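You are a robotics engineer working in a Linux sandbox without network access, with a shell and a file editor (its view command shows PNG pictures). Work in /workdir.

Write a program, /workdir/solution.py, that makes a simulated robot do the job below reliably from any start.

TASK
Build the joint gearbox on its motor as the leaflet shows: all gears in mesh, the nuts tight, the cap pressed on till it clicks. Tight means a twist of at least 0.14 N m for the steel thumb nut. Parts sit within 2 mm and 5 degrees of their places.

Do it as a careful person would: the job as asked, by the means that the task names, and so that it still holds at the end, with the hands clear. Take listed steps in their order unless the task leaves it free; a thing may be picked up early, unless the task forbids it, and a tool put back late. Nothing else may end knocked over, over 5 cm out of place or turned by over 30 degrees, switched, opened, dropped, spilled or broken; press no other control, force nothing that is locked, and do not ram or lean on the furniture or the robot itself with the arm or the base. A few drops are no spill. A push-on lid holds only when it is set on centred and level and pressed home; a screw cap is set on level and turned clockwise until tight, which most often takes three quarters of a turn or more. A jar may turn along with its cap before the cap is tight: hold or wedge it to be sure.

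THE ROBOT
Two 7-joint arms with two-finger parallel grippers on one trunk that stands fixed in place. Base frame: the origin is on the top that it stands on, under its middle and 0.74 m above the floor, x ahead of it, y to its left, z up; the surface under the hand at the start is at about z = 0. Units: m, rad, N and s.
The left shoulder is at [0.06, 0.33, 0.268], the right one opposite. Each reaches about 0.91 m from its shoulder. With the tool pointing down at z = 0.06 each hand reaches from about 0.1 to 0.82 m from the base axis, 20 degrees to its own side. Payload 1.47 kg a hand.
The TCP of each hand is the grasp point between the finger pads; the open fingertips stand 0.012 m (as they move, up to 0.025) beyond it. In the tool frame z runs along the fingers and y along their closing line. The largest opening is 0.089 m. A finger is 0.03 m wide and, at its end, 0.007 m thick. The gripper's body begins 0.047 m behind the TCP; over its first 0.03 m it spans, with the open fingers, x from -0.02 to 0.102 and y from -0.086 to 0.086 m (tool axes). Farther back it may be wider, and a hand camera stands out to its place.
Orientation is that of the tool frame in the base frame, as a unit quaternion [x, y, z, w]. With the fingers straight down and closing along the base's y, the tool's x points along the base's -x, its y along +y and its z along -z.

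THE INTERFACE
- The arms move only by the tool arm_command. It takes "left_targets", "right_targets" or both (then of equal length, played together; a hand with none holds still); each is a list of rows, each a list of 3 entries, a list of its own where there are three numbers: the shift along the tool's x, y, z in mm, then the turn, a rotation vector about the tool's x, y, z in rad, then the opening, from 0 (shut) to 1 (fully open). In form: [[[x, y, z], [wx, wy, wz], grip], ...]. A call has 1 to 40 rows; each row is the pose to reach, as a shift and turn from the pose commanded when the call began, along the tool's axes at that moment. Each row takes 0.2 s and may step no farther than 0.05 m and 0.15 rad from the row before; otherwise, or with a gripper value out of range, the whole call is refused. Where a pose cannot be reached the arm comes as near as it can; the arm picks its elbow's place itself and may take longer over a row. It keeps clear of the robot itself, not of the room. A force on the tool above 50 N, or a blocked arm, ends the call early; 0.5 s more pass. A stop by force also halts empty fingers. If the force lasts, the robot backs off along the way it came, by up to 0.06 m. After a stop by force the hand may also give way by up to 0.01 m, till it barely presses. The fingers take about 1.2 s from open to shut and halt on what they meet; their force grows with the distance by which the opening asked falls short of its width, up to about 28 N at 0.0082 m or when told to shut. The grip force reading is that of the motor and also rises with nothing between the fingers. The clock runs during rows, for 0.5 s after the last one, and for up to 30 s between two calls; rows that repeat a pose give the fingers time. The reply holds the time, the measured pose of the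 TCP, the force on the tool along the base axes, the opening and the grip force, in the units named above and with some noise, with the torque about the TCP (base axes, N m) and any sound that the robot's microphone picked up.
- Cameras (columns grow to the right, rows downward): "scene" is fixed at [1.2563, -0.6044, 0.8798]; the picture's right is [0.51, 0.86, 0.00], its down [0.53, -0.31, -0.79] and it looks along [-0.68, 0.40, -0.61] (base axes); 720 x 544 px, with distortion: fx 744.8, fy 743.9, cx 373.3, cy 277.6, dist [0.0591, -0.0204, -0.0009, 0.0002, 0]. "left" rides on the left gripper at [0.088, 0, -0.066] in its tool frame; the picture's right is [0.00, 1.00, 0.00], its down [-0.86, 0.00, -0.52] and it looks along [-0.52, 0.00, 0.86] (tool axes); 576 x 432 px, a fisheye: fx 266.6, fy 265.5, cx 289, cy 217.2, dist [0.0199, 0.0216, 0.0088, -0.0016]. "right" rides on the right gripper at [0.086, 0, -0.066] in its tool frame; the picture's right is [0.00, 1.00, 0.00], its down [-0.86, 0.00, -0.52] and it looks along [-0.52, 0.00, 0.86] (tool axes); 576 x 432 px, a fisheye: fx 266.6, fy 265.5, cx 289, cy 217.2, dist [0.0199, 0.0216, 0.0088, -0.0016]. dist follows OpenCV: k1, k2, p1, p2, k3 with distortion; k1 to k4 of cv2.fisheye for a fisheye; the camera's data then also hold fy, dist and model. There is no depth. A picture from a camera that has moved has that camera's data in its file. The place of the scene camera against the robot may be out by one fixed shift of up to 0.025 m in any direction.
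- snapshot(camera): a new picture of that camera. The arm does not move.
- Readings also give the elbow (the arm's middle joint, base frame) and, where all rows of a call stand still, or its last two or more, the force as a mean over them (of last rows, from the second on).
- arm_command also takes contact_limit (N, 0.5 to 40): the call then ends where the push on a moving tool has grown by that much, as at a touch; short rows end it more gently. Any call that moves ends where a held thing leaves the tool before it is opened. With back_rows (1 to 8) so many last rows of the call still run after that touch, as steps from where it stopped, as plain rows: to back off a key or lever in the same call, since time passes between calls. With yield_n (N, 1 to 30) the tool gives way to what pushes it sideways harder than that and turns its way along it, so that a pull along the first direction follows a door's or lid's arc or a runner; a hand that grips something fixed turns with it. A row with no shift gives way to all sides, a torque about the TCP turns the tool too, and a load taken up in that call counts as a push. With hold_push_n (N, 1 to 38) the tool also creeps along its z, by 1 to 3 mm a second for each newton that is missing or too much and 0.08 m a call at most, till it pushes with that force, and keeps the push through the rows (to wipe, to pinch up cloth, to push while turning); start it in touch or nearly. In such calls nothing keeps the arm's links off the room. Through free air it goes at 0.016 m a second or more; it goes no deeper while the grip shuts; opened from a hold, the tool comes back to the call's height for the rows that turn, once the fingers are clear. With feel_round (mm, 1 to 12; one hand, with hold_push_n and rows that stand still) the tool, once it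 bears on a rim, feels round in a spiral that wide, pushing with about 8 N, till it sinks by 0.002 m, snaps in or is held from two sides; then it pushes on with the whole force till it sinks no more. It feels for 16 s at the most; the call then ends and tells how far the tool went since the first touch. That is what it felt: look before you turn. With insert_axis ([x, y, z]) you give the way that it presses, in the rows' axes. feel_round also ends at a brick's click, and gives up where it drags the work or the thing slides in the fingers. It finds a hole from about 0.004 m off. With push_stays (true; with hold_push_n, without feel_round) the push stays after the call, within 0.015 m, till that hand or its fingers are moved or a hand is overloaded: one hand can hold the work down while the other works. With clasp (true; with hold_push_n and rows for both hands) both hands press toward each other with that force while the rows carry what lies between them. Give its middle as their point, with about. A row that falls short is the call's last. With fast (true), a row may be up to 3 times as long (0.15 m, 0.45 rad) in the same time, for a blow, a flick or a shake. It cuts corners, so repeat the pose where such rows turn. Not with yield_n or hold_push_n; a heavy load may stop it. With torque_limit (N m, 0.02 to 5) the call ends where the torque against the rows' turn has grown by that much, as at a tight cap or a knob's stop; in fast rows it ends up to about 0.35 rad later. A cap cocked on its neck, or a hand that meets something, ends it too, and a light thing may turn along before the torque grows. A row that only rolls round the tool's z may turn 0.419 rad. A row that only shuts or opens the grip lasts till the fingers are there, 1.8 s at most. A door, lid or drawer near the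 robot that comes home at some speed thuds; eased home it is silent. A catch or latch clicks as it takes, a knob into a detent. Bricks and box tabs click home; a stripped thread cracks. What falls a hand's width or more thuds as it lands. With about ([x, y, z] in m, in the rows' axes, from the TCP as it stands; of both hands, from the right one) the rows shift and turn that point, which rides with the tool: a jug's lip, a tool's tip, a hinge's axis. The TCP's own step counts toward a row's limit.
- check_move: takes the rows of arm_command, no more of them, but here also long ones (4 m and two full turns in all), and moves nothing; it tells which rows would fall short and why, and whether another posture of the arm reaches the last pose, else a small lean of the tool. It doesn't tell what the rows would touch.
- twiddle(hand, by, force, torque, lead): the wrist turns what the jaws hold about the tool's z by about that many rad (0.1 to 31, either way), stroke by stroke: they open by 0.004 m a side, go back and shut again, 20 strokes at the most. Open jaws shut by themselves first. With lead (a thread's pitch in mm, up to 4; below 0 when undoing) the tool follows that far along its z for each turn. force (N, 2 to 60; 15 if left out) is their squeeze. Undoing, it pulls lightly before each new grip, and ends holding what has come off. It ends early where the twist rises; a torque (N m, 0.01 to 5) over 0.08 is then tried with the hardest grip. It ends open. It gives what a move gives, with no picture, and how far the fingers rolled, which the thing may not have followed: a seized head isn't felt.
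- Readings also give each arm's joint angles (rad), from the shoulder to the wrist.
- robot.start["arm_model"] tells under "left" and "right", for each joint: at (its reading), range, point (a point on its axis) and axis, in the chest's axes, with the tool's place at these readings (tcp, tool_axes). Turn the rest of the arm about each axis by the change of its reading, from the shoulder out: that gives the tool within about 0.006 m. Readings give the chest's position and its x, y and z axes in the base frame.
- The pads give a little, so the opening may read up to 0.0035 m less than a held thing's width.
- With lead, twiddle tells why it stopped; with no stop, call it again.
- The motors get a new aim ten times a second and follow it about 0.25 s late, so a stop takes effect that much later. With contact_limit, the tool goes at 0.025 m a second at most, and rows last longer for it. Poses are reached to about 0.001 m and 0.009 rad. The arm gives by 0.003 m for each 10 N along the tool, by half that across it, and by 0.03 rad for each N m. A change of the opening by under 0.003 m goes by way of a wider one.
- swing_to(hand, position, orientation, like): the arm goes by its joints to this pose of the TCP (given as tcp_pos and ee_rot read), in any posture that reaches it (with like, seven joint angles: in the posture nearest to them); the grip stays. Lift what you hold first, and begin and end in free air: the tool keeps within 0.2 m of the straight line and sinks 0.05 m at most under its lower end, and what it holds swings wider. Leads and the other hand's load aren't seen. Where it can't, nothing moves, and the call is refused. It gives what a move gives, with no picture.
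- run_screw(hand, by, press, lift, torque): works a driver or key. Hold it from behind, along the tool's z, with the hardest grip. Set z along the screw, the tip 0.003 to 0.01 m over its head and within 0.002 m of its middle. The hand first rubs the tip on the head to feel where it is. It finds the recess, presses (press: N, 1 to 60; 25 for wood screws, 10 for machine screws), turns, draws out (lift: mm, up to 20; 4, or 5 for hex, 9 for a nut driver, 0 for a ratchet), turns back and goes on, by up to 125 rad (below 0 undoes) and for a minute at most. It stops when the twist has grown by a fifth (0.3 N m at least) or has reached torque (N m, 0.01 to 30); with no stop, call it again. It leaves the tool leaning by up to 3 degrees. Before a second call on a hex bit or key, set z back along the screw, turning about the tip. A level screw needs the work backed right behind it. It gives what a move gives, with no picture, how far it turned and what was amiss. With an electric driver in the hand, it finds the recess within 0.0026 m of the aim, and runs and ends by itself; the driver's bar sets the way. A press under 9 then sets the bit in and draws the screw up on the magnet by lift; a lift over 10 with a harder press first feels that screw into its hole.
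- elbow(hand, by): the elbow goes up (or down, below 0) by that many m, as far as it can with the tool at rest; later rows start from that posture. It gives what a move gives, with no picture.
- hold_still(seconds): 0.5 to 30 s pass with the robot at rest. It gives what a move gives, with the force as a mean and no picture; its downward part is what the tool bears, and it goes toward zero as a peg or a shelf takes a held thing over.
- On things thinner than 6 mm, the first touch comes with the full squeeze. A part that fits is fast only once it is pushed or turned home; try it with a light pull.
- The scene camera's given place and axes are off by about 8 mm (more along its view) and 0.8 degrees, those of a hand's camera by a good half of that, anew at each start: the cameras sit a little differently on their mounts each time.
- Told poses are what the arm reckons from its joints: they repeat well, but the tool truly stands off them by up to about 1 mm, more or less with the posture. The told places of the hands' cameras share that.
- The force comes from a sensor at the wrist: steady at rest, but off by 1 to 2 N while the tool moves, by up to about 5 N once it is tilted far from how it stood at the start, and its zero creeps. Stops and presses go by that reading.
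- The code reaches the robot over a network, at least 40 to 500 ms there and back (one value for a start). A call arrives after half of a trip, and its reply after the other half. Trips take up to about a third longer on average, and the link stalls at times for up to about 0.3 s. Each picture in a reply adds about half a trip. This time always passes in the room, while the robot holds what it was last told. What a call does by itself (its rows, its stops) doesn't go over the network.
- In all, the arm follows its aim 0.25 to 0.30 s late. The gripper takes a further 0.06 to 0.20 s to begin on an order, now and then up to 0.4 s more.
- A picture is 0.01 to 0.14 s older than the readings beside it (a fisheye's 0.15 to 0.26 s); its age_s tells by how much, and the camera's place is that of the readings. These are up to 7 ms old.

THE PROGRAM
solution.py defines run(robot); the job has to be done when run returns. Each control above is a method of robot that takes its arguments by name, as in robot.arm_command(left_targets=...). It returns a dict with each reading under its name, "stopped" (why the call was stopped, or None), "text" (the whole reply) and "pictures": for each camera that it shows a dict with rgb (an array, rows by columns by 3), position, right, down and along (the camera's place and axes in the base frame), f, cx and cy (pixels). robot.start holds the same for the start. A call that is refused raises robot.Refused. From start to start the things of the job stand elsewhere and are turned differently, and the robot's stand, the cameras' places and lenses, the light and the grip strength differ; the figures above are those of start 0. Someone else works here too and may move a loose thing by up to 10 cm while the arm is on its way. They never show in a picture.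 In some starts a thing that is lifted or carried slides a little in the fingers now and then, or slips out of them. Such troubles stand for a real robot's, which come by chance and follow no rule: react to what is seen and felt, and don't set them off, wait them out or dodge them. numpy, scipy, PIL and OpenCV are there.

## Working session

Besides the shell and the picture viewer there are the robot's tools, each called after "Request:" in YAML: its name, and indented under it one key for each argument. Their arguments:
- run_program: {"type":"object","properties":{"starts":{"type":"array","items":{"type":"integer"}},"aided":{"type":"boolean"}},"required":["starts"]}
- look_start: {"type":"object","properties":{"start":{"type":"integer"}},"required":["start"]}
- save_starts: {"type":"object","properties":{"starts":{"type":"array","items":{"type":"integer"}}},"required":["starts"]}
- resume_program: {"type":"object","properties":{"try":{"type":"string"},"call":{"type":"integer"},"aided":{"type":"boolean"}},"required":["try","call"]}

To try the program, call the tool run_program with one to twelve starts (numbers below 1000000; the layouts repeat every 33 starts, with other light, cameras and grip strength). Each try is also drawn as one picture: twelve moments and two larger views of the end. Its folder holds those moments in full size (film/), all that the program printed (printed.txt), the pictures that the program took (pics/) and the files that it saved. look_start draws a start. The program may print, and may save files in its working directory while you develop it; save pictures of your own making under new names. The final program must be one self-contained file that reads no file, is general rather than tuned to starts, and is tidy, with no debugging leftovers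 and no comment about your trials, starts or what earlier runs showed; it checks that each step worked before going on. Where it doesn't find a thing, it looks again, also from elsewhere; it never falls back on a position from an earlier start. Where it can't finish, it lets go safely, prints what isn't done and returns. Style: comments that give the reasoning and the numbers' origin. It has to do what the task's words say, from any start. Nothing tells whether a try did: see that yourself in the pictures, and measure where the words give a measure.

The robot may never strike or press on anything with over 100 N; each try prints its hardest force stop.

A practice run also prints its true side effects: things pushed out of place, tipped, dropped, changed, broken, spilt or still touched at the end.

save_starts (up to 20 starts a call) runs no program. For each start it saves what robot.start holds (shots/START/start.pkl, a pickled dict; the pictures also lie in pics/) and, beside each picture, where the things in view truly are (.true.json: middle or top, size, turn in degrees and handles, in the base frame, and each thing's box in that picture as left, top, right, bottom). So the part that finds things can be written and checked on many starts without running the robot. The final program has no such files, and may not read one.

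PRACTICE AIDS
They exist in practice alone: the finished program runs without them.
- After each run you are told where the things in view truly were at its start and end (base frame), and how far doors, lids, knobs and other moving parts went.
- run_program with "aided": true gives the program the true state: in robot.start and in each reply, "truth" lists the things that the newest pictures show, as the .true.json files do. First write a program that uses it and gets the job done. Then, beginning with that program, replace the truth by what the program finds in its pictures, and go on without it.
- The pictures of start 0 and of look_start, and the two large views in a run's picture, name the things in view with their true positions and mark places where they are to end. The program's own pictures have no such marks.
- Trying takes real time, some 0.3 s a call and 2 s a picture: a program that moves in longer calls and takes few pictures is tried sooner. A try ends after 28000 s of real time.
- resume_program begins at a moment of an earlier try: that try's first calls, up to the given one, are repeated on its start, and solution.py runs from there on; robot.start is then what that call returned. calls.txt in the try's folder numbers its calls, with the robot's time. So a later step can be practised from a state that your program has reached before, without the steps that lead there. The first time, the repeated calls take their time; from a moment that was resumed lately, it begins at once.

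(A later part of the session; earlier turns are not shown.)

Request:
run_program:
  starts: [1025,1026,1027,1028,1029,1030,1031,1032,1033,1038,1046,1049]

```text
start 1025: the program ran to its end; ended at 1165 s after 423 calls; force stops 0; side effects: none; picture: runs/044_start1025/film.png
truly, at the start (base frame, m): ring gear middle [0.314, 0.032, 0.009], turned -88.0 degrees; planet gear middle [0.321, -0.094, 0.012], turned 77.0 degrees; planet gear middle [0.547, 0.17, 0.012], turned 149.0 degrees; planet gear middle [0.159, -0.144, 0.012], turned -163.0 degrees; sun gear middle [0.387, -0.252, 0.012], turned -102.0 degrees; carrier plate middle [0.761, -0.042, 0.017], turned 18.0 degrees; steel thumb nut middle [0.532, -0.168, 0.007], turned 165.0 degrees; steel thumb nut middle [0.589, -0.091, 0.007], turned -87.0 degrees; steel thumb nut middle [0.647, 0.122, 0.007], turned -171.0 degrees; shaft cap middle [0.881, 0.142, 0.011], turned -164.0 degrees; gearbox leaflet middle [0.624, 0.322, 0.133], turned 3.0 degrees; joint motor middle [0.53, 0.03, 0.047], turned 0.0 degrees
truly, at the end (base frame, m): ring gear middle [0.53, 0.03, 0.061], turned 94.0 degrees; planet gear middle [0.501, 0.013, 0.064], turned 7.0 degrees; planet gear middle [0.53, 0.064, 0.064], turned -91.0 degrees; planet gear middle [0.559, 0.014, 0.064], turned 101.0 degrees; sun gear middle [0.53, 0.03, 0.064], turned 15.0 degrees; carrier plate middle [0.53, 0.037, 0.079], turned 0.0 degrees; steel thumb nut middle [0.501, 0.013, 0.088], turned 162.0 degrees; steel thumb nut middle [0.559, 0.013, 0.088], turned -110.0 degrees; steel thumb nut middle [0.53, 0.064, 0.088], turned 166.0 degrees; shaft cap middle [0.53, 0.03, 0.093], turned -148.0 degrees; joint motor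 middle [0.53, 0.03, 0.047], turned 0.0 degrees; gearbox leaflet middle [0.624, 0.322, 0.133], turned 3.0 degrees; round wooden block middle [0.763, -0.048, 0.007], turned -84.0 degrees
The gearbox is built.

start 1026: the program ran to its end; ended at 1404 s after 499 calls; force stops 0; side effects: none; picture: runs/044_start1026/film.png
truly, at the start (base frame, m): ring gear middle [0.294, 0.308, 0.009], turned -179.0 degrees; planet gear middle [0.152, 0.423, 0.012], turned 110.0 degrees; planet gear middle [0.234, -0.018, 0.012], turned -50.0 degrees; planet gear middle [0.101, 0.228, 0.012], turned -77.0 degrees; sun gear middle [0.23, 0.495, 0.012], turned 21.0 degrees; carrier plate middle [0.324, -0.081, 0.017], turned -92.0 degrees; steel thumb nut middle [0.208, -0.277, 0.007], turned 49.0 degrees; steel thumb nut middle [0.055, -0.087, 0.007], turned 73.0 degrees; steel thumb nut middle [0.08, 0.111, 0.007], turned -64.0 degrees; shaft cap middle [0.412, 0.1, 0.011], turned -82.0 degrees; gearbox leaflet middle [0.576, 0.041, 0.133], turned -97.0 degrees; joint motor middle [0.28, 0.12, 0.047], turned -90.0 degrees; round wooden block middle [0.317, -0.08, 0.007], turned 166.0 degrees
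truly, at the end (base frame, m): ring gear middle [0.28, 0.12, 0.061], turned -16.0 degrees; planet gear middle [0.263, 0.091, 0.064], turned 169.0 degrees; planet gear middle [0.314, 0.12, 0.064], turned 2.0 degrees; planet gear middle [0.263, 0.149, 0.064], turned -46.0 degrees; sun gear middle [0.28, 0.12, 0.064], turned 180.0 degrees; carrier plate middle [0.276, 0.126, 0.079], turned 30.0 degrees; steel thumb nut middle [0.263, 0.149, 0.088], turned -40.0 degrees; steel thumb nut middle [0.314, 0.12, 0.088], turned 95.0 degrees; steel thumb nut middle [0.263, 0.091, 0.088], turned -117.0 degrees; shaft cap middle [0.28, 0.12, 0.093], turned -82.0 degrees; joint motor middle [0.28, 0.12, 0.047], turned -90.0 degrees; round wooden block middle [0.317, -0.08, 0.007], turned 166.0 degrees; gearbox leaflet middle [0.576, 0.041, 0.133], turned -97.0 degrees
Trying again: what the fingers closed on was not as wide as a planet gear
The gearbox is built.

start 1027: the program ran to its end; ended at 1121 s after 424 calls; force stops 0; side effects: none; picture: runs/044_start1027/film.png
truly, at the start (base frame, m): ring gear middle [0.259, 0.108, 0.009], turned 162.0 degrees; planet gear middle [0.196, -0.13, 0.012], turned 101.0 degrees; planet gear middle [0.134, 0.062, 0.012], turned -64.0 degrees; planet gear middle [0.309, -0.097, 0.012], turned 101.0 degrees; sun gear middle [0.412, -0.216, 0.012], turned 157.0 degrees; carrier plate middle [0.762, 0.056, 0.017], turned 37.0 degrees; steel thumb nut middle [0.507, -0.143, 0.007], turned 142.0 degrees; steel thumb nut middle [0.614, -0.136, 0.007], turned -109.0 degrees; steel thumb nut middle [0.767, -0.132, 0.007], turned 169.0 degrees; shaft cap middle [0.671, -0.087, 0.011], turned -133.0 degrees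; joint motor middle [0.53, 0.03, 0.047], turned 0.0 degrees; gearbox leaflet middle [0.6, 0.286, 0.133], turned 0.0 degrees
truly, at the end (base frame, m): ring gear middle [0.529, 0.03, 0.061], turned 74.0 degrees; planet gear middle [0.501, 0.013, 0.064], turned 43.0 degrees; planet gear middle [0.559, 0.013, 0.064], turned -28.0 degrees; planet gear middle [0.53, 0.064, 0.064], turned 21.0 degrees; sun gear middle [0.53, 0.03, 0.064], turned 149.0 degrees; carrier plate middle [0.53, 0.036, 0.079], turned 0.0 degrees; steel thumb nut middle [0.559, 0.013, 0.088], turned 134.0 degrees; steel thumb nut middle [0.5, 0.013, 0.088], turned -118.0 degrees; steel thumb nut middle [0.53, 0.064, 0.088], turned 73.0 degrees; shaft cap middle [0.53, 0.03, 0.093], turned -102.0 degrees; joint motor middle [0.53, 0.03, 0.047], turned 0.0 degrees; gearbox leaflet middle [0.6, 0.286, 0.133], turned 0.0 degrees; round wooden block middle [0.766, 0.051, 0.007], turned -65.0 degrees
The gearbox is built.

start 1028: the program ran to its end; ended at 1192 s after 440 calls; force stops 0; side effects: none; picture: runs/044_start1028/film.png
truly, at the start (base frame, m): ring gear middle [0.364, 0.43, 0.009], turned -22.0 degrees; planet gear middle [0.179, 0.282, 0.012], turned -138.0 degrees; planet gear middle [0.239, 0.432, 0.012], turned 122.0 degrees; planet gear middle [0.325, 0.556, 0.012], turned 7.0 degrees; sun gear middle [0.239, 0.543, 0.012], turned -115.0 degrees; carrier plate middle [0.434, 0.03, 0.017], turned -95.0 degrees; steel thumb nut middle [0.218, 0.1, 0.007], turned 3.0 degrees; steel thumb nut middle [0.236, 0.213, 0.007], turned 34.0 degrees; steel thumb nut middle [0.252, -0.066, 0.007], turned 101.0 degrees; shaft cap middle [0.335, 0.052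, 0.011], turned 14.0 degrees; round wooden block middle [0.427, 0.03, 0.007], turned 163.0 degrees; gearbox leaflet middle [0.662, 0.11, 0.133], turned -76.0 degrees; joint motor middle [0.38, 0.22, 0.047], turned -90.0 degrees
truly, at the end (base frame, m): ring gear middle [0.38, 0.219, 0.061], turned -17.0 degrees; planet gear middle [0.363, 0.19, 0.064], turned -169.0 degrees; planet gear middle [0.363, 0.249, 0.064], turned 96.0 degrees; planet gear middle [0.414, 0.22, 0.064], turned -25.0 degrees; sun gear middle [0.38, 0.22, 0.064], turned 152.0 degrees; carrier plate middle [0.387, 0.22, 0.079], turned -89.0 degrees; steel thumb nut middle [0.363, 0.249, 0.088], turned -21.0 degrees; steel thumb nut middle [0.363, 0.191, 0.088], turned -6.0 degrees; steel thumb nut middle [0.414, 0.22, 0.088], turned 124.0 degrees; shaft cap middle [0.38, 0.22, 0.093], turned 14.0 degrees; joint motor middle [0.38, 0.22, 0.047], turned -90.0 degrees; round wooden block middle [0.427, 0.03, 0.007], turned 163.0 degrees; gearbox leaflet middle [0.662, 0.11, 0.133], turned -76.0 degrees
The gearbox is built.

start 1029: the program ran to its end; ended at 1287 s after 549 calls; force stops 0; side effects: none; picture: runs/044_start1029/film.png
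truly, at the start (base frame, m): ring gear middle [0.318, -0.226, 0.009], turned 79.0 degrees; planet gear middle [0.139, 0.144, 0.012], turned -36.0 degrees; planet gear middle [0.078, -0.131, 0.012], turned -118.0 degrees; planet gear middle [0.181, 0.03, 0.012], turned 96.0 degrees; sun gear middle [0.104, -0.019, 0.012], turned -134.0 degrees; carrier plate middle [0.632, -0.02, 0.017], turned -16.0 degrees; steel thumb nut middle [0.747, -0.122, 0.007], turned -9.0 degrees; steel thumb nut middle [0.589, 0.058, 0.007], turned -163.0 degrees; steel thumb nut middle [0.508, -0.145, 0.007], turned 111.0 degrees; shaft cap middle [0.341, -0.078, 0.011], turned 82.0 degrees; joint motor middle [0.43, 0.03, 0.047], turned 0.0 degrees; round wooden block middle [0.63, -0.027, 0.007], turned -118.0 degrees; gearbox leaflet middle [0.409, 0.31, 0.133], turned -1.0 degrees
truly, at the end (base frame, m): ring gear middle [0.43, 0.03, 0.061], turned -118.0 degrees; planet gear middle [0.43, 0.064, 0.064], turned -37.0 degrees; planet gear middle [0.46, 0.013, 0.064], turned -12.0 degrees; planet gear middle [0.401, 0.013, 0.064], turned 131.0 degrees; sun gear middle [0.43, 0.03, 0.064], turned -20.0 degrees; carrier plate middle [0.424, 0.027, 0.079], turned 120.0 degrees; steel thumb nut middle [0.401, 0.013, 0.088], turned 120.0 degrees; steel thumb nut middle [0.459, 0.013, 0.088], turned 176.0 degrees; steel thumb nut middle [0.43, 0.064, 0.088], turned 142.0 degrees; shaft cap middle [0.43, 0.03, 0.093], turned 147.0 degrees; joint motor middle [0.43, 0.03, 0.047], turned 0.0 degrees; gearbox leaflet middle [0.409, 0.31, 0.133], turned -1.0 degrees; round wooden block middle [0.63, -0.027, 0.007], turned -119.0 degrees
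Trying again: what the fingers closed on was not as wide as a thumb nut
Trying again: the shaft cap slipped out of the fingers
Trying again: the shaft cap slipped out of the fingers
The gearbox is built.

start 1030: the program ran to its end; ended at 1278 s after 500 calls; force stops 0; side effects: none; picture: runs/044_start1030/film.png
truly, at the start (base frame, m): ring gear middle [0.47, 0.314, 0.009], turned -113.0 degrees; planet gear middle [0.239, 0.287, 0.012], turned 151.0 degrees; planet gear middle [0.604, 0.431, 0.012], turned 123.0 degrees; planet gear middle [0.338, 0.264, 0.012], turned 88.0 degrees; sun gear middle [0.514, 0.192, 0.012], turned -67.0 degrees; carrier plate middle [0.262, -0.054, 0.017], turned -125.0 degrees; steel thumb nut middle [0.213, 0.153, 0.007], turned 157.0 degrees; steel thumb nut middle [0.049, 0.051, 0.007], turned 136.0 degrees; steel thumb nut middle [0.375, -0.071, 0.007], turned 97.0 degrees; shaft cap middle [0.156, -0.089, 0.011], turned 51.0 degrees; joint motor middle [0.354, 0.099, 0.047], turned -135.0 degrees; gearbox leaflet middle [0.583, -0.067, 0.133], turned -130.0 degrees; round wooden block middle [0.256, -0.05, 0.007], turned 133.0 degrees
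truly, at the end (base frame, m): ring gear middle [0.353, 0.099, 0.061], turned 38.0 degrees; planet gear middle [0.321, 0.09, 0.064], turned -172.0 degrees; planet gear middle [0.377, 0.076, 0.064], turned 44.0 degrees; planet gear middle [0.362, 0.132, 0.064], turned 115.0 degrees; sun gear middle [0.353, 0.099, 0.064], turned -125.0 degrees; carrier plate middle [0.355, 0.106, 0.079], turned -14.0 degrees; steel thumb nut middle [0.321, 0.091, 0.088], turned 119.0 degrees; steel thumb nut middle [0.362, 0.132, 0.088], turned -171.0 degrees; steel thumb nut middle [0.377, 0.076, 0.088], turned 86.0 degrees; shaft cap middle [0.353, 0.099, 0.093], turned 36.0 degrees; joint motor middle [0.353, 0.099, 0.047], turned -135.0 degrees; round wooden block middle [0.256, -0.05, 0.007], turned 133.0 degrees; gearbox leaflet middle [0.583, -0.067, 0.133], turned -130.0 degrees
Trying again: what the fingers closed on was not as wide as a ring gear
Trying again: the sun gear slipped out of the fingers
The gearbox is built.

start 1031: the program ran to its end; ended at 1117 s after 437 calls; force stops 0; side effects: none; picture: runs/044_start1031/film.png
truly, at the start (base frame, m): ring gear middle [0.209, 0.6, 0.009], turned -10.0 degrees; planet gear middle [0.478, 0.524, 0.012], turned 42.0 degrees; planet gear middle [0.341, 0.365, 0.012], turned 8.0 degrees; planet gear middle [0.44, 0.047, 0.012], turned 63.0 degrees; sun gear middle [0.244, 0.417, 0.012], turned -153.0 degrees; carrier plate middle [0.28, -0.015, 0.017], turned -90.0 degrees; steel thumb nut middle [0.175, 0.266, 0.007], turned 130.0 degrees; steel thumb nut middle [0.209, -0.08, 0.007], turned -1.0 degrees; steel thumb nut middle [0.191, 0.077, 0.007], turned -87.0 degrees; shaft cap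 middle [0.219, -0.179, 0.011], turned 59.0 degrees; gearbox leaflet middle [0.617, 0.211, 0.133], turned -86.0 degrees; joint motor middle [0.33, 0.17, 0.047], turned -90.0 degrees; round wooden block middle [0.273, -0.015, 0.007], turned 168.0 degrees
truly, at the end (base frame, m): ring gear middle [0.33, 0.17, 0.061], turned -84.0 degrees; planet gear middle [0.313, 0.14, 0.064], turned -65.0 degrees; planet gear middle [0.364, 0.17, 0.064], turned -115.0 degrees; planet gear middle [0.313, 0.199, 0.064], turned 126.0 degrees; sun gear middle [0.33, 0.17, 0.064], turned 141.0 degrees; carrier plate middle [0.336, 0.17, 0.079], turned -89.0 degrees; steel thumb nut middle [0.313, 0.14, 0.088], turned 3.0 degrees; steel thumb nut middle [0.364, 0.17, 0.088], turned 8.0 degrees; steel thumb nut middle [0.313, 0.199, 0.088], turned -126.0 degrees; shaft cap middle [0.33, 0.17, 0.093], turned 88.0 degrees; joint motor middle [0.33, 0.17, 0.047], turned -90.0 degrees; round wooden block middle [0.273, -0.015, 0.007], turned 168.0 degrees; gearbox leaflet middle [0.617, 0.211, 0.133], turned -86.0 degrees; hurdle post middle [0.35, -0.628, 0.069], turned -90.0 degrees; black lab book middle [0.58, -0.61, 0.007], turned -87.0 degrees; hurdle post middle [0.35, -0.692, 0.069], turned -90.0 degrees
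Trying again: the fingers met something beside the ring gear
The gearbox is built.

start 1032: the program ran to its end; ended at 1124 s after 427 calls; force stops 0; side effects: none; picture: runs/044_start1032/film.png
truly, at the start (base frame, m): ring gear middle [0.353, 0.039, 0.009], turned 180.0 degrees; planet gear middle [0.312, -0.179, 0.012], turned 139.0 degrees; planet gear middle [0.615, -0.125, 0.012], turned 87.0 degrees; planet gear middle [0.174, 0.029, 0.012], turned 16.0 degrees; sun gear middle [0.447, -0.129, 0.012], turned 70.0 degrees; carrier plate middle [0.746, 0.074, 0.017], turned 46.0 degrees; steel thumb nut middle [0.671, -0.116, 0.007], turned -43.0 degrees; steel thumb nut middle [0.766, -0.07, 0.007], turned -178.0 degrees; steel thumb nut middle [0.553, -0.111, 0.007], turned 40.0 degrees; shaft cap middle [0.714, -0.183, 0.011], turned -88.0 degrees; joint motor middle [0.53, 0.03, 0.047], turned 0.0 degrees; gearbox leaflet middle [0.603, 0.273, 0.133], turned 2.0 degrees
truly, at the end (base frame, m): ring gear middle [0.53, 0.03, 0.061], turned 0.0 degrees; planet gear middle [0.501, 0.013, 0.064], turned 78.0 degrees; planet gear middle [0.56, 0.013, 0.064], turned 30.0 degrees; planet gear middle [0.53, 0.064, 0.064], turned 31.0 degrees; sun gear middle [0.53, 0.03, 0.064], turned 134.0 degrees; carrier plate middle [0.53, 0.037, 0.079], turned -1.0 degrees; steel thumb nut middle [0.559, 0.013, 0.088], turned -64.0 degrees; steel thumb nut middle [0.53, 0.064, 0.088], turned -82.0 degrees; steel thumb nut middle [0.501, 0.013, 0.088], turned 47.0 degrees; shaft cap middle [0.53, 0.03, 0.093], turned -28.0 degrees; joint motor middle [0.53, 0.03, 0.047], turned 0.0 degrees; gearbox leaflet middle [0.603, 0.273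, 0.133], turned 2.0 degrees; round wooden block middle [0.751, 0.069, 0.007], turned -56.0 degrees
The gearbox is built.

start 1033: the program ran to its end; ended at 1267 s after 421 calls; force stops 0; side effects: none; picture: runs/044_start1033/film.png
truly, at the start (base frame, m): ring gear middle [0.829, -0.099, 0.009], turned -8.0 degrees; planet gear middle [0.493, 0.215, 0.012], turned -173.0 degrees; planet gear middle [0.548, 0.302, 0.012], turned -112.0 degrees; planet gear middle [0.51, -0.134, 0.012], turned -88.0 degrees; sun gear middle [0.695, -0.008, 0.012], turned 17.0 degrees; carrier plate middle [0.164, -0.092, 0.017], turned -180.0 degrees; steel thumb nut middle [0.6, 0.012, 0.007], turned 128.0 degrees; steel thumb nut middle [0.323, 0.126, 0.007], turned -148.0 degrees; steel thumb nut middle [0.381, 0.095, 0.007], turned 138.0 degrees; shaft cap middle [0.137, -0.026, 0.011], turned -14.0 degrees; joint motor middle [0.37, -0.03, 0.047], turned 180.0 degrees; gearbox leaflet middle [0.435, -0.332, 0.133], turned -171.0 degrees; round wooden block middle [0.164, -0.085, 0.007], turned 78.0 degrees
truly, at the end (base frame, m): ring gear middle [0.37, -0.03, 0.061], turned 173.0 degrees; planet gear middle [0.37, -0.064, 0.064], turned 117.0 degrees; planet gear middle [0.341, -0.013, 0.064], turned -170.0 degrees; planet gear middle [0.4, -0.013, 0.064], turned -122.0 degrees; sun gear middle [0.37, -0.03, 0.064], turned -20.0 degrees; carrier plate middle [0.37, -0.037, 0.079], turned -179.0 degrees; steel thumb nut middle [0.37, -0.064, 0.088], turned 84.0 degrees; steel thumb nut middle [0.341, -0.013, 0.088], turned 175.0 degrees; steel thumb nut middle [0.399, -0.013, 0.088], turned 99.0 degrees; shaft cap middle [0.37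, -0.03, 0.093], turned 1.0 degrees; joint motor middle [0.37, -0.03, 0.047], turned -180.0 degrees; gearbox leaflet middle [0.435, -0.332, 0.133], turned -171.0 degrees; round wooden block middle [0.164, -0.085, 0.007], turned 78.0 degrees
The gearbox is built.

start 1038: the program ran to its end; ended at 1124 s after 421 calls; force stops 0; side effects: none; picture: runs/044_start1038/film.png
truly, at the start (base frame, m): ring gear middle [0.435, 0.145, 0.009], turned -46.0 degrees; planet gear middle [0.48, 0.416, 0.012], turned 163.0 degrees; planet gear middle [0.179, 0.225, 0.012], turned -7.0 degrees; planet gear middle [0.53, 0.267, 0.012], turned -141.0 degrees; sun gear middle [0.398, 0.443, 0.012], turned 44.0 degrees; carrier plate middle [0.234, -0.158, 0.017], turned -134.0 degrees; steel thumb nut middle [0.127, 0.014, 0.007], turned 110.0 degrees; steel thumb nut middle [0.027, -0.101, 0.007], turned 86.0 degrees; steel thumb nut middle [0.164, -0.248, 0.007], turned 172.0 degrees; shaft cap middle [0.228, -0.059, 0.011], turned 79.0 degrees; gearbox leaflet middle [0.571, -0.063, 0.133], turned -151.0 degrees; joint motor middle [0.283, 0.028, 0.047], turned -135.0 degrees; round wooden block middle [0.229, -0.154, 0.007], turned 124.0 degrees
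truly, at the end (base frame, m): ring gear middle [0.282, 0.028, 0.061], turned 62.0 degrees; planet gear middle [0.25, 0.02, 0.064], turned 88.0 degrees; planet gear middle [0.291, 0.061, 0.064], turned -56.0 degrees; planet gear middle [0.306, 0.004, 0.064], turned 160.0 degrees; sun gear middle [0.283, 0.028, 0.064], turned -3.0 degrees; carrier plate middle [0.287, 0.023, 0.079], turned -135.0 degrees; steel thumb nut middle [0.25, 0.02, 0.088], turned 117.0 degrees; steel thumb nut middle [0.291, 0.061, 0.088], turned 108.0 degrees; steel thumb nut middle [0.306, 0.005, 0.088], turned 164.0 degrees; shaft cap middle [0.283, 0.028, 0.093], turned 95.0 degrees; joint motor middle [0.283, 0.028, 0.047], turned -135.0 degrees; round wooden block middle [0.229, -0.154, 0.007], turned 124.0 degrees; gearbox leaflet middle [0.571, -0.063, 0.133], turned -151.0 degrees
The gearbox is built.

start 1046: the program ran to its end; ended at 1262 s after 501 calls; force stops 0; side effects: none; picture: runs/044_start1046/film.png
truly, at the start (base frame, m): ring gear middle [0.392, 0.445, 0.009], turned -166.0 degrees; planet gear middle [0.162, 0.365, 0.012], turned 63.0 degrees; planet gear middle [0.44, 0.004, 0.012], turned -53.0 degrees; planet gear middle [0.367, 0.306, 0.012], turned -78.0 degrees; sun gear middle [0.443, 0.181, 0.012], turned 98.0 degrees; carrier plate middle [0.289, -0.069, 0.017], turned -91.0 degrees; steel thumb nut middle [0.218, -0.241, 0.007], turned -56.0 degrees; steel thumb nut middle [0.319, 0.011, 0.007], turned -6.0 degrees; steel thumb nut middle [0.479, -0.166, 0.007], turned 44.0 degrees; shaft cap middle [0.087, 0.039, 0.011], turned -160.0 degrees; round wooden block middle [0.282, -0.069, 0.007], turned 167.0 degrees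; gearbox leaflet middle [0.594, 0.205, 0.133], turned -92.0 degrees; joint motor middle [0.33, 0.12, 0.047], turned -90.0 degrees
truly, at the end (base frame, m): ring gear middle [0.33, 0.12, 0.061], turned -163.0 degrees; planet gear middle [0.314, 0.149, 0.064], turned -74.0 degrees; planet gear middle [0.364, 0.12, 0.064], turned 23.0 degrees; planet gear middle [0.313, 0.091, 0.064], turned -120.0 degrees; sun gear middle [0.33, 0.12, 0.064], turned 120.0 degrees; carrier plate middle [0.327, 0.126, 0.079], turned 30.0 degrees; steel thumb nut middle [0.313, 0.149, 0.088], turned -63.0 degrees; steel thumb nut middle [0.364, 0.12, 0.088], turned -87.0 degrees; steel thumb nut middle [0.313, 0.091, 0.088], turned 52.0 degrees; shaft cap middle [0.33, 0.12, 0.093], turned 110.0 degrees; joint motor middle [0.33, 0.12, 0.047], turned -90.0 degrees; round wooden block middle [0.282, -0.069, 0.007], turned 167.0 degrees; gearbox leaflet middle [0.594, 0.205, 0.133], turned -92.0 degrees
The gearbox is built.

start 1049: the program ran to its end; ended at 1216 s after 428 calls; force stops 0; side effects: none; picture: runs/044_start1049/film.png
truly, at the start (base frame, m): ring gear middle [0.359, 0.391, 0.009], turned -172.0 degrees; planet gear middle [0.159, 0.332, 0.012], turned 31.0 degrees; planet gear middle [0.187, 0.204, 0.012], turned -26.0 degrees; planet gear middle [0.203, 0.11, 0.012], turned 88.0 degrees; sun gear middle [0.202, 0.466, 0.012], turned -58.0 degrees; carrier plate middle [0.333, -0.054, 0.017], turned -74.0 degrees; steel thumb nut middle [0.113, 0.118, 0.007], turned 168.0 degrees; steel thumb nut middle [0.424, 0.041, 0.007], turned -22.0 degrees; steel thumb nut middle [0.205, -0.2, 0.007], turned 32.0 degrees; shaft cap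 middle [0.269, 0.046, 0.011], turned 151.0 degrees; joint motor middle [0.33, 0.17, 0.047], turned -90.0 degrees; gearbox leaflet middle [0.608, 0.117, 0.133], turned -85.0 degrees; round wooden block middle [0.326, -0.056, 0.007], turned -176.0 degrees
truly, at the end (base frame, m): ring gear middle [0.33, 0.17, 0.061], turned -112.0 degrees; planet gear middle [0.313, 0.141, 0.064], turned 48.0 degrees; planet gear middle [0.313, 0.199, 0.064], turned -48.0 degrees; planet gear middle [0.363, 0.17, 0.064], turned 120.0 degrees; sun gear middle [0.33, 0.17, 0.064], turned 91.0 degrees; carrier plate middle [0.327, 0.176, 0.079], turned 29.0 degrees; steel thumb nut middle [0.313, 0.141, 0.088], turned 117.0 degrees; steel thumb nut middle [0.364, 0.17, 0.088], turned -27.0 degrees; steel thumb nut middle [0.313, 0.199, 0.088], turned 54.0 degrees; shaft cap middle [0.33, 0.17, 0.093], turned 166.0 degrees; joint motor middle [0.33, 0.17, 0.047], turned -90.0 degrees; gearbox leaflet middle [0.608, 0.117, 0.133], turned -85.0 degrees; round wooden block middle [0.327, -0.056, 0.007], turned -176.0 degrees; hurdle post middle [0.35, -0.628, 0.069], turned -90.0 degrees; black lab book middle [0.58, -0.61, 0.007], turned -87.0 degrees; hurdle post middle [0.35, -0.692, 0.069], turned -90.0 degrees
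The gearbox is built.
```

```bash
cd /workdir; cmp solution.py dev/final_v2.py && cmp solution.py runs/044_start1049/solution.py && echo "final file = the one that ran"; cat runs/044_start1031/printed.txt | cut -c1-200; python - <<'E'
import cv2, numpy as np, glob, os, json
tiles=[]
for run in sorted(glob.glob("runs/044_*")):
    fs=sorted(glob.glob(run+"/film/*.png")); im=cv2.imread(run+"/film.png")
    t=cv2.resize(cv2.imread(fs[-1]),(480,300),interpolation=cv2.INTER_AREA); cv2.putText(t,run[-4:],(5,20),0,.6,(0,255,255),2); tiles.append(t)
cv2.imwrite("pics/ends44.png",np.vstack([np.hstack(tiles[i:i+4]) for i in (0,4,8)]))
E
```

```text
final file = the one that ran
Trying again: the fingers met something beside the ring gear
The gearbox is built.
```

View /workdir/pics/ends44.png

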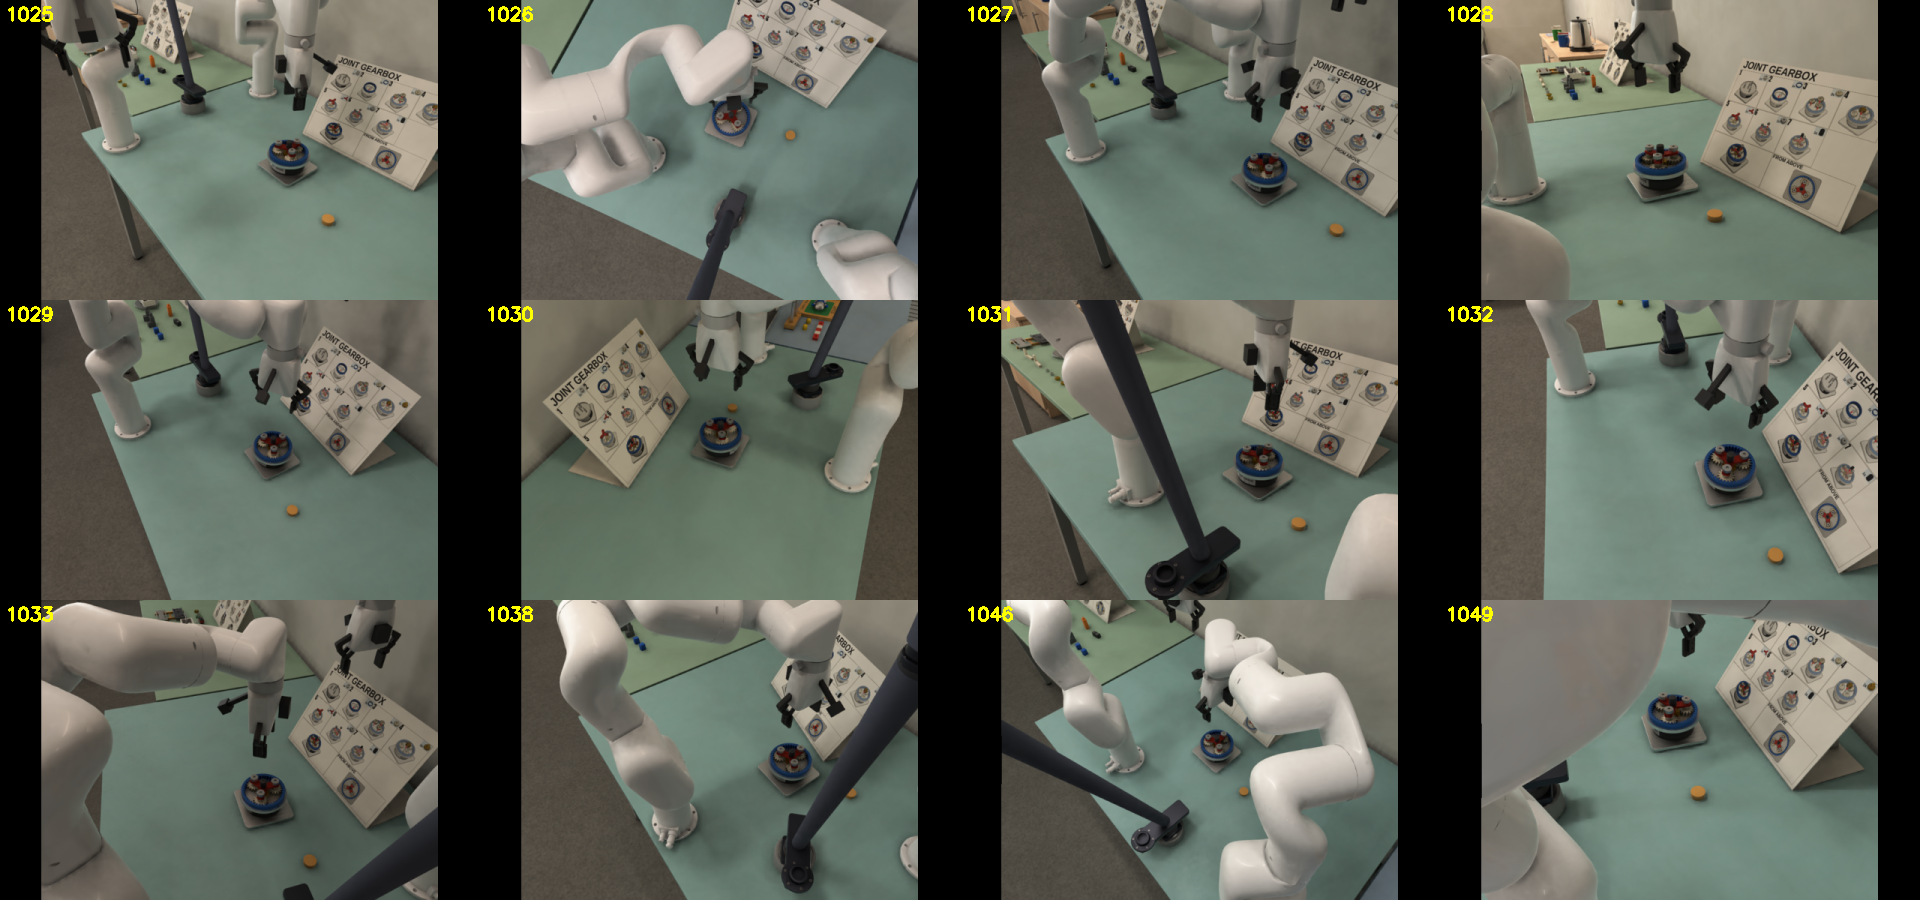

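View /workdir/runs/044_start1031/film.png

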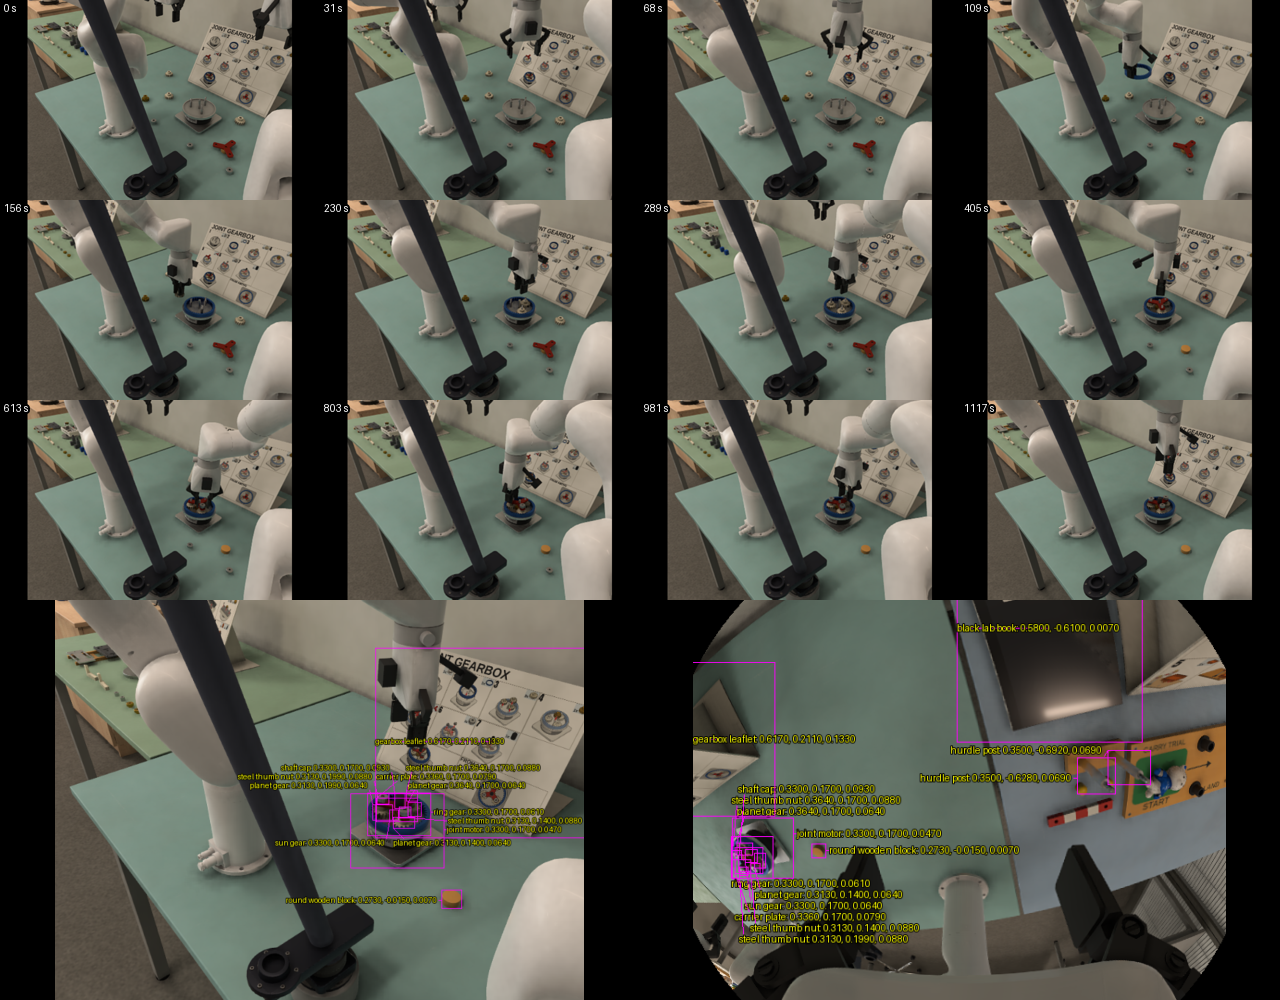

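```bash
cd /workdir && cmp solution.py dev/final_v2.py && echo "identical" && python3 -m py_compile solution.py && echo "compiles" && wc -l solution.py && grep -nE "truth|open\(|pickle|imwrite|imread|np\.load|np\.save" solution.py | head
```

```text
identical
compiles
2080 solution.py
```

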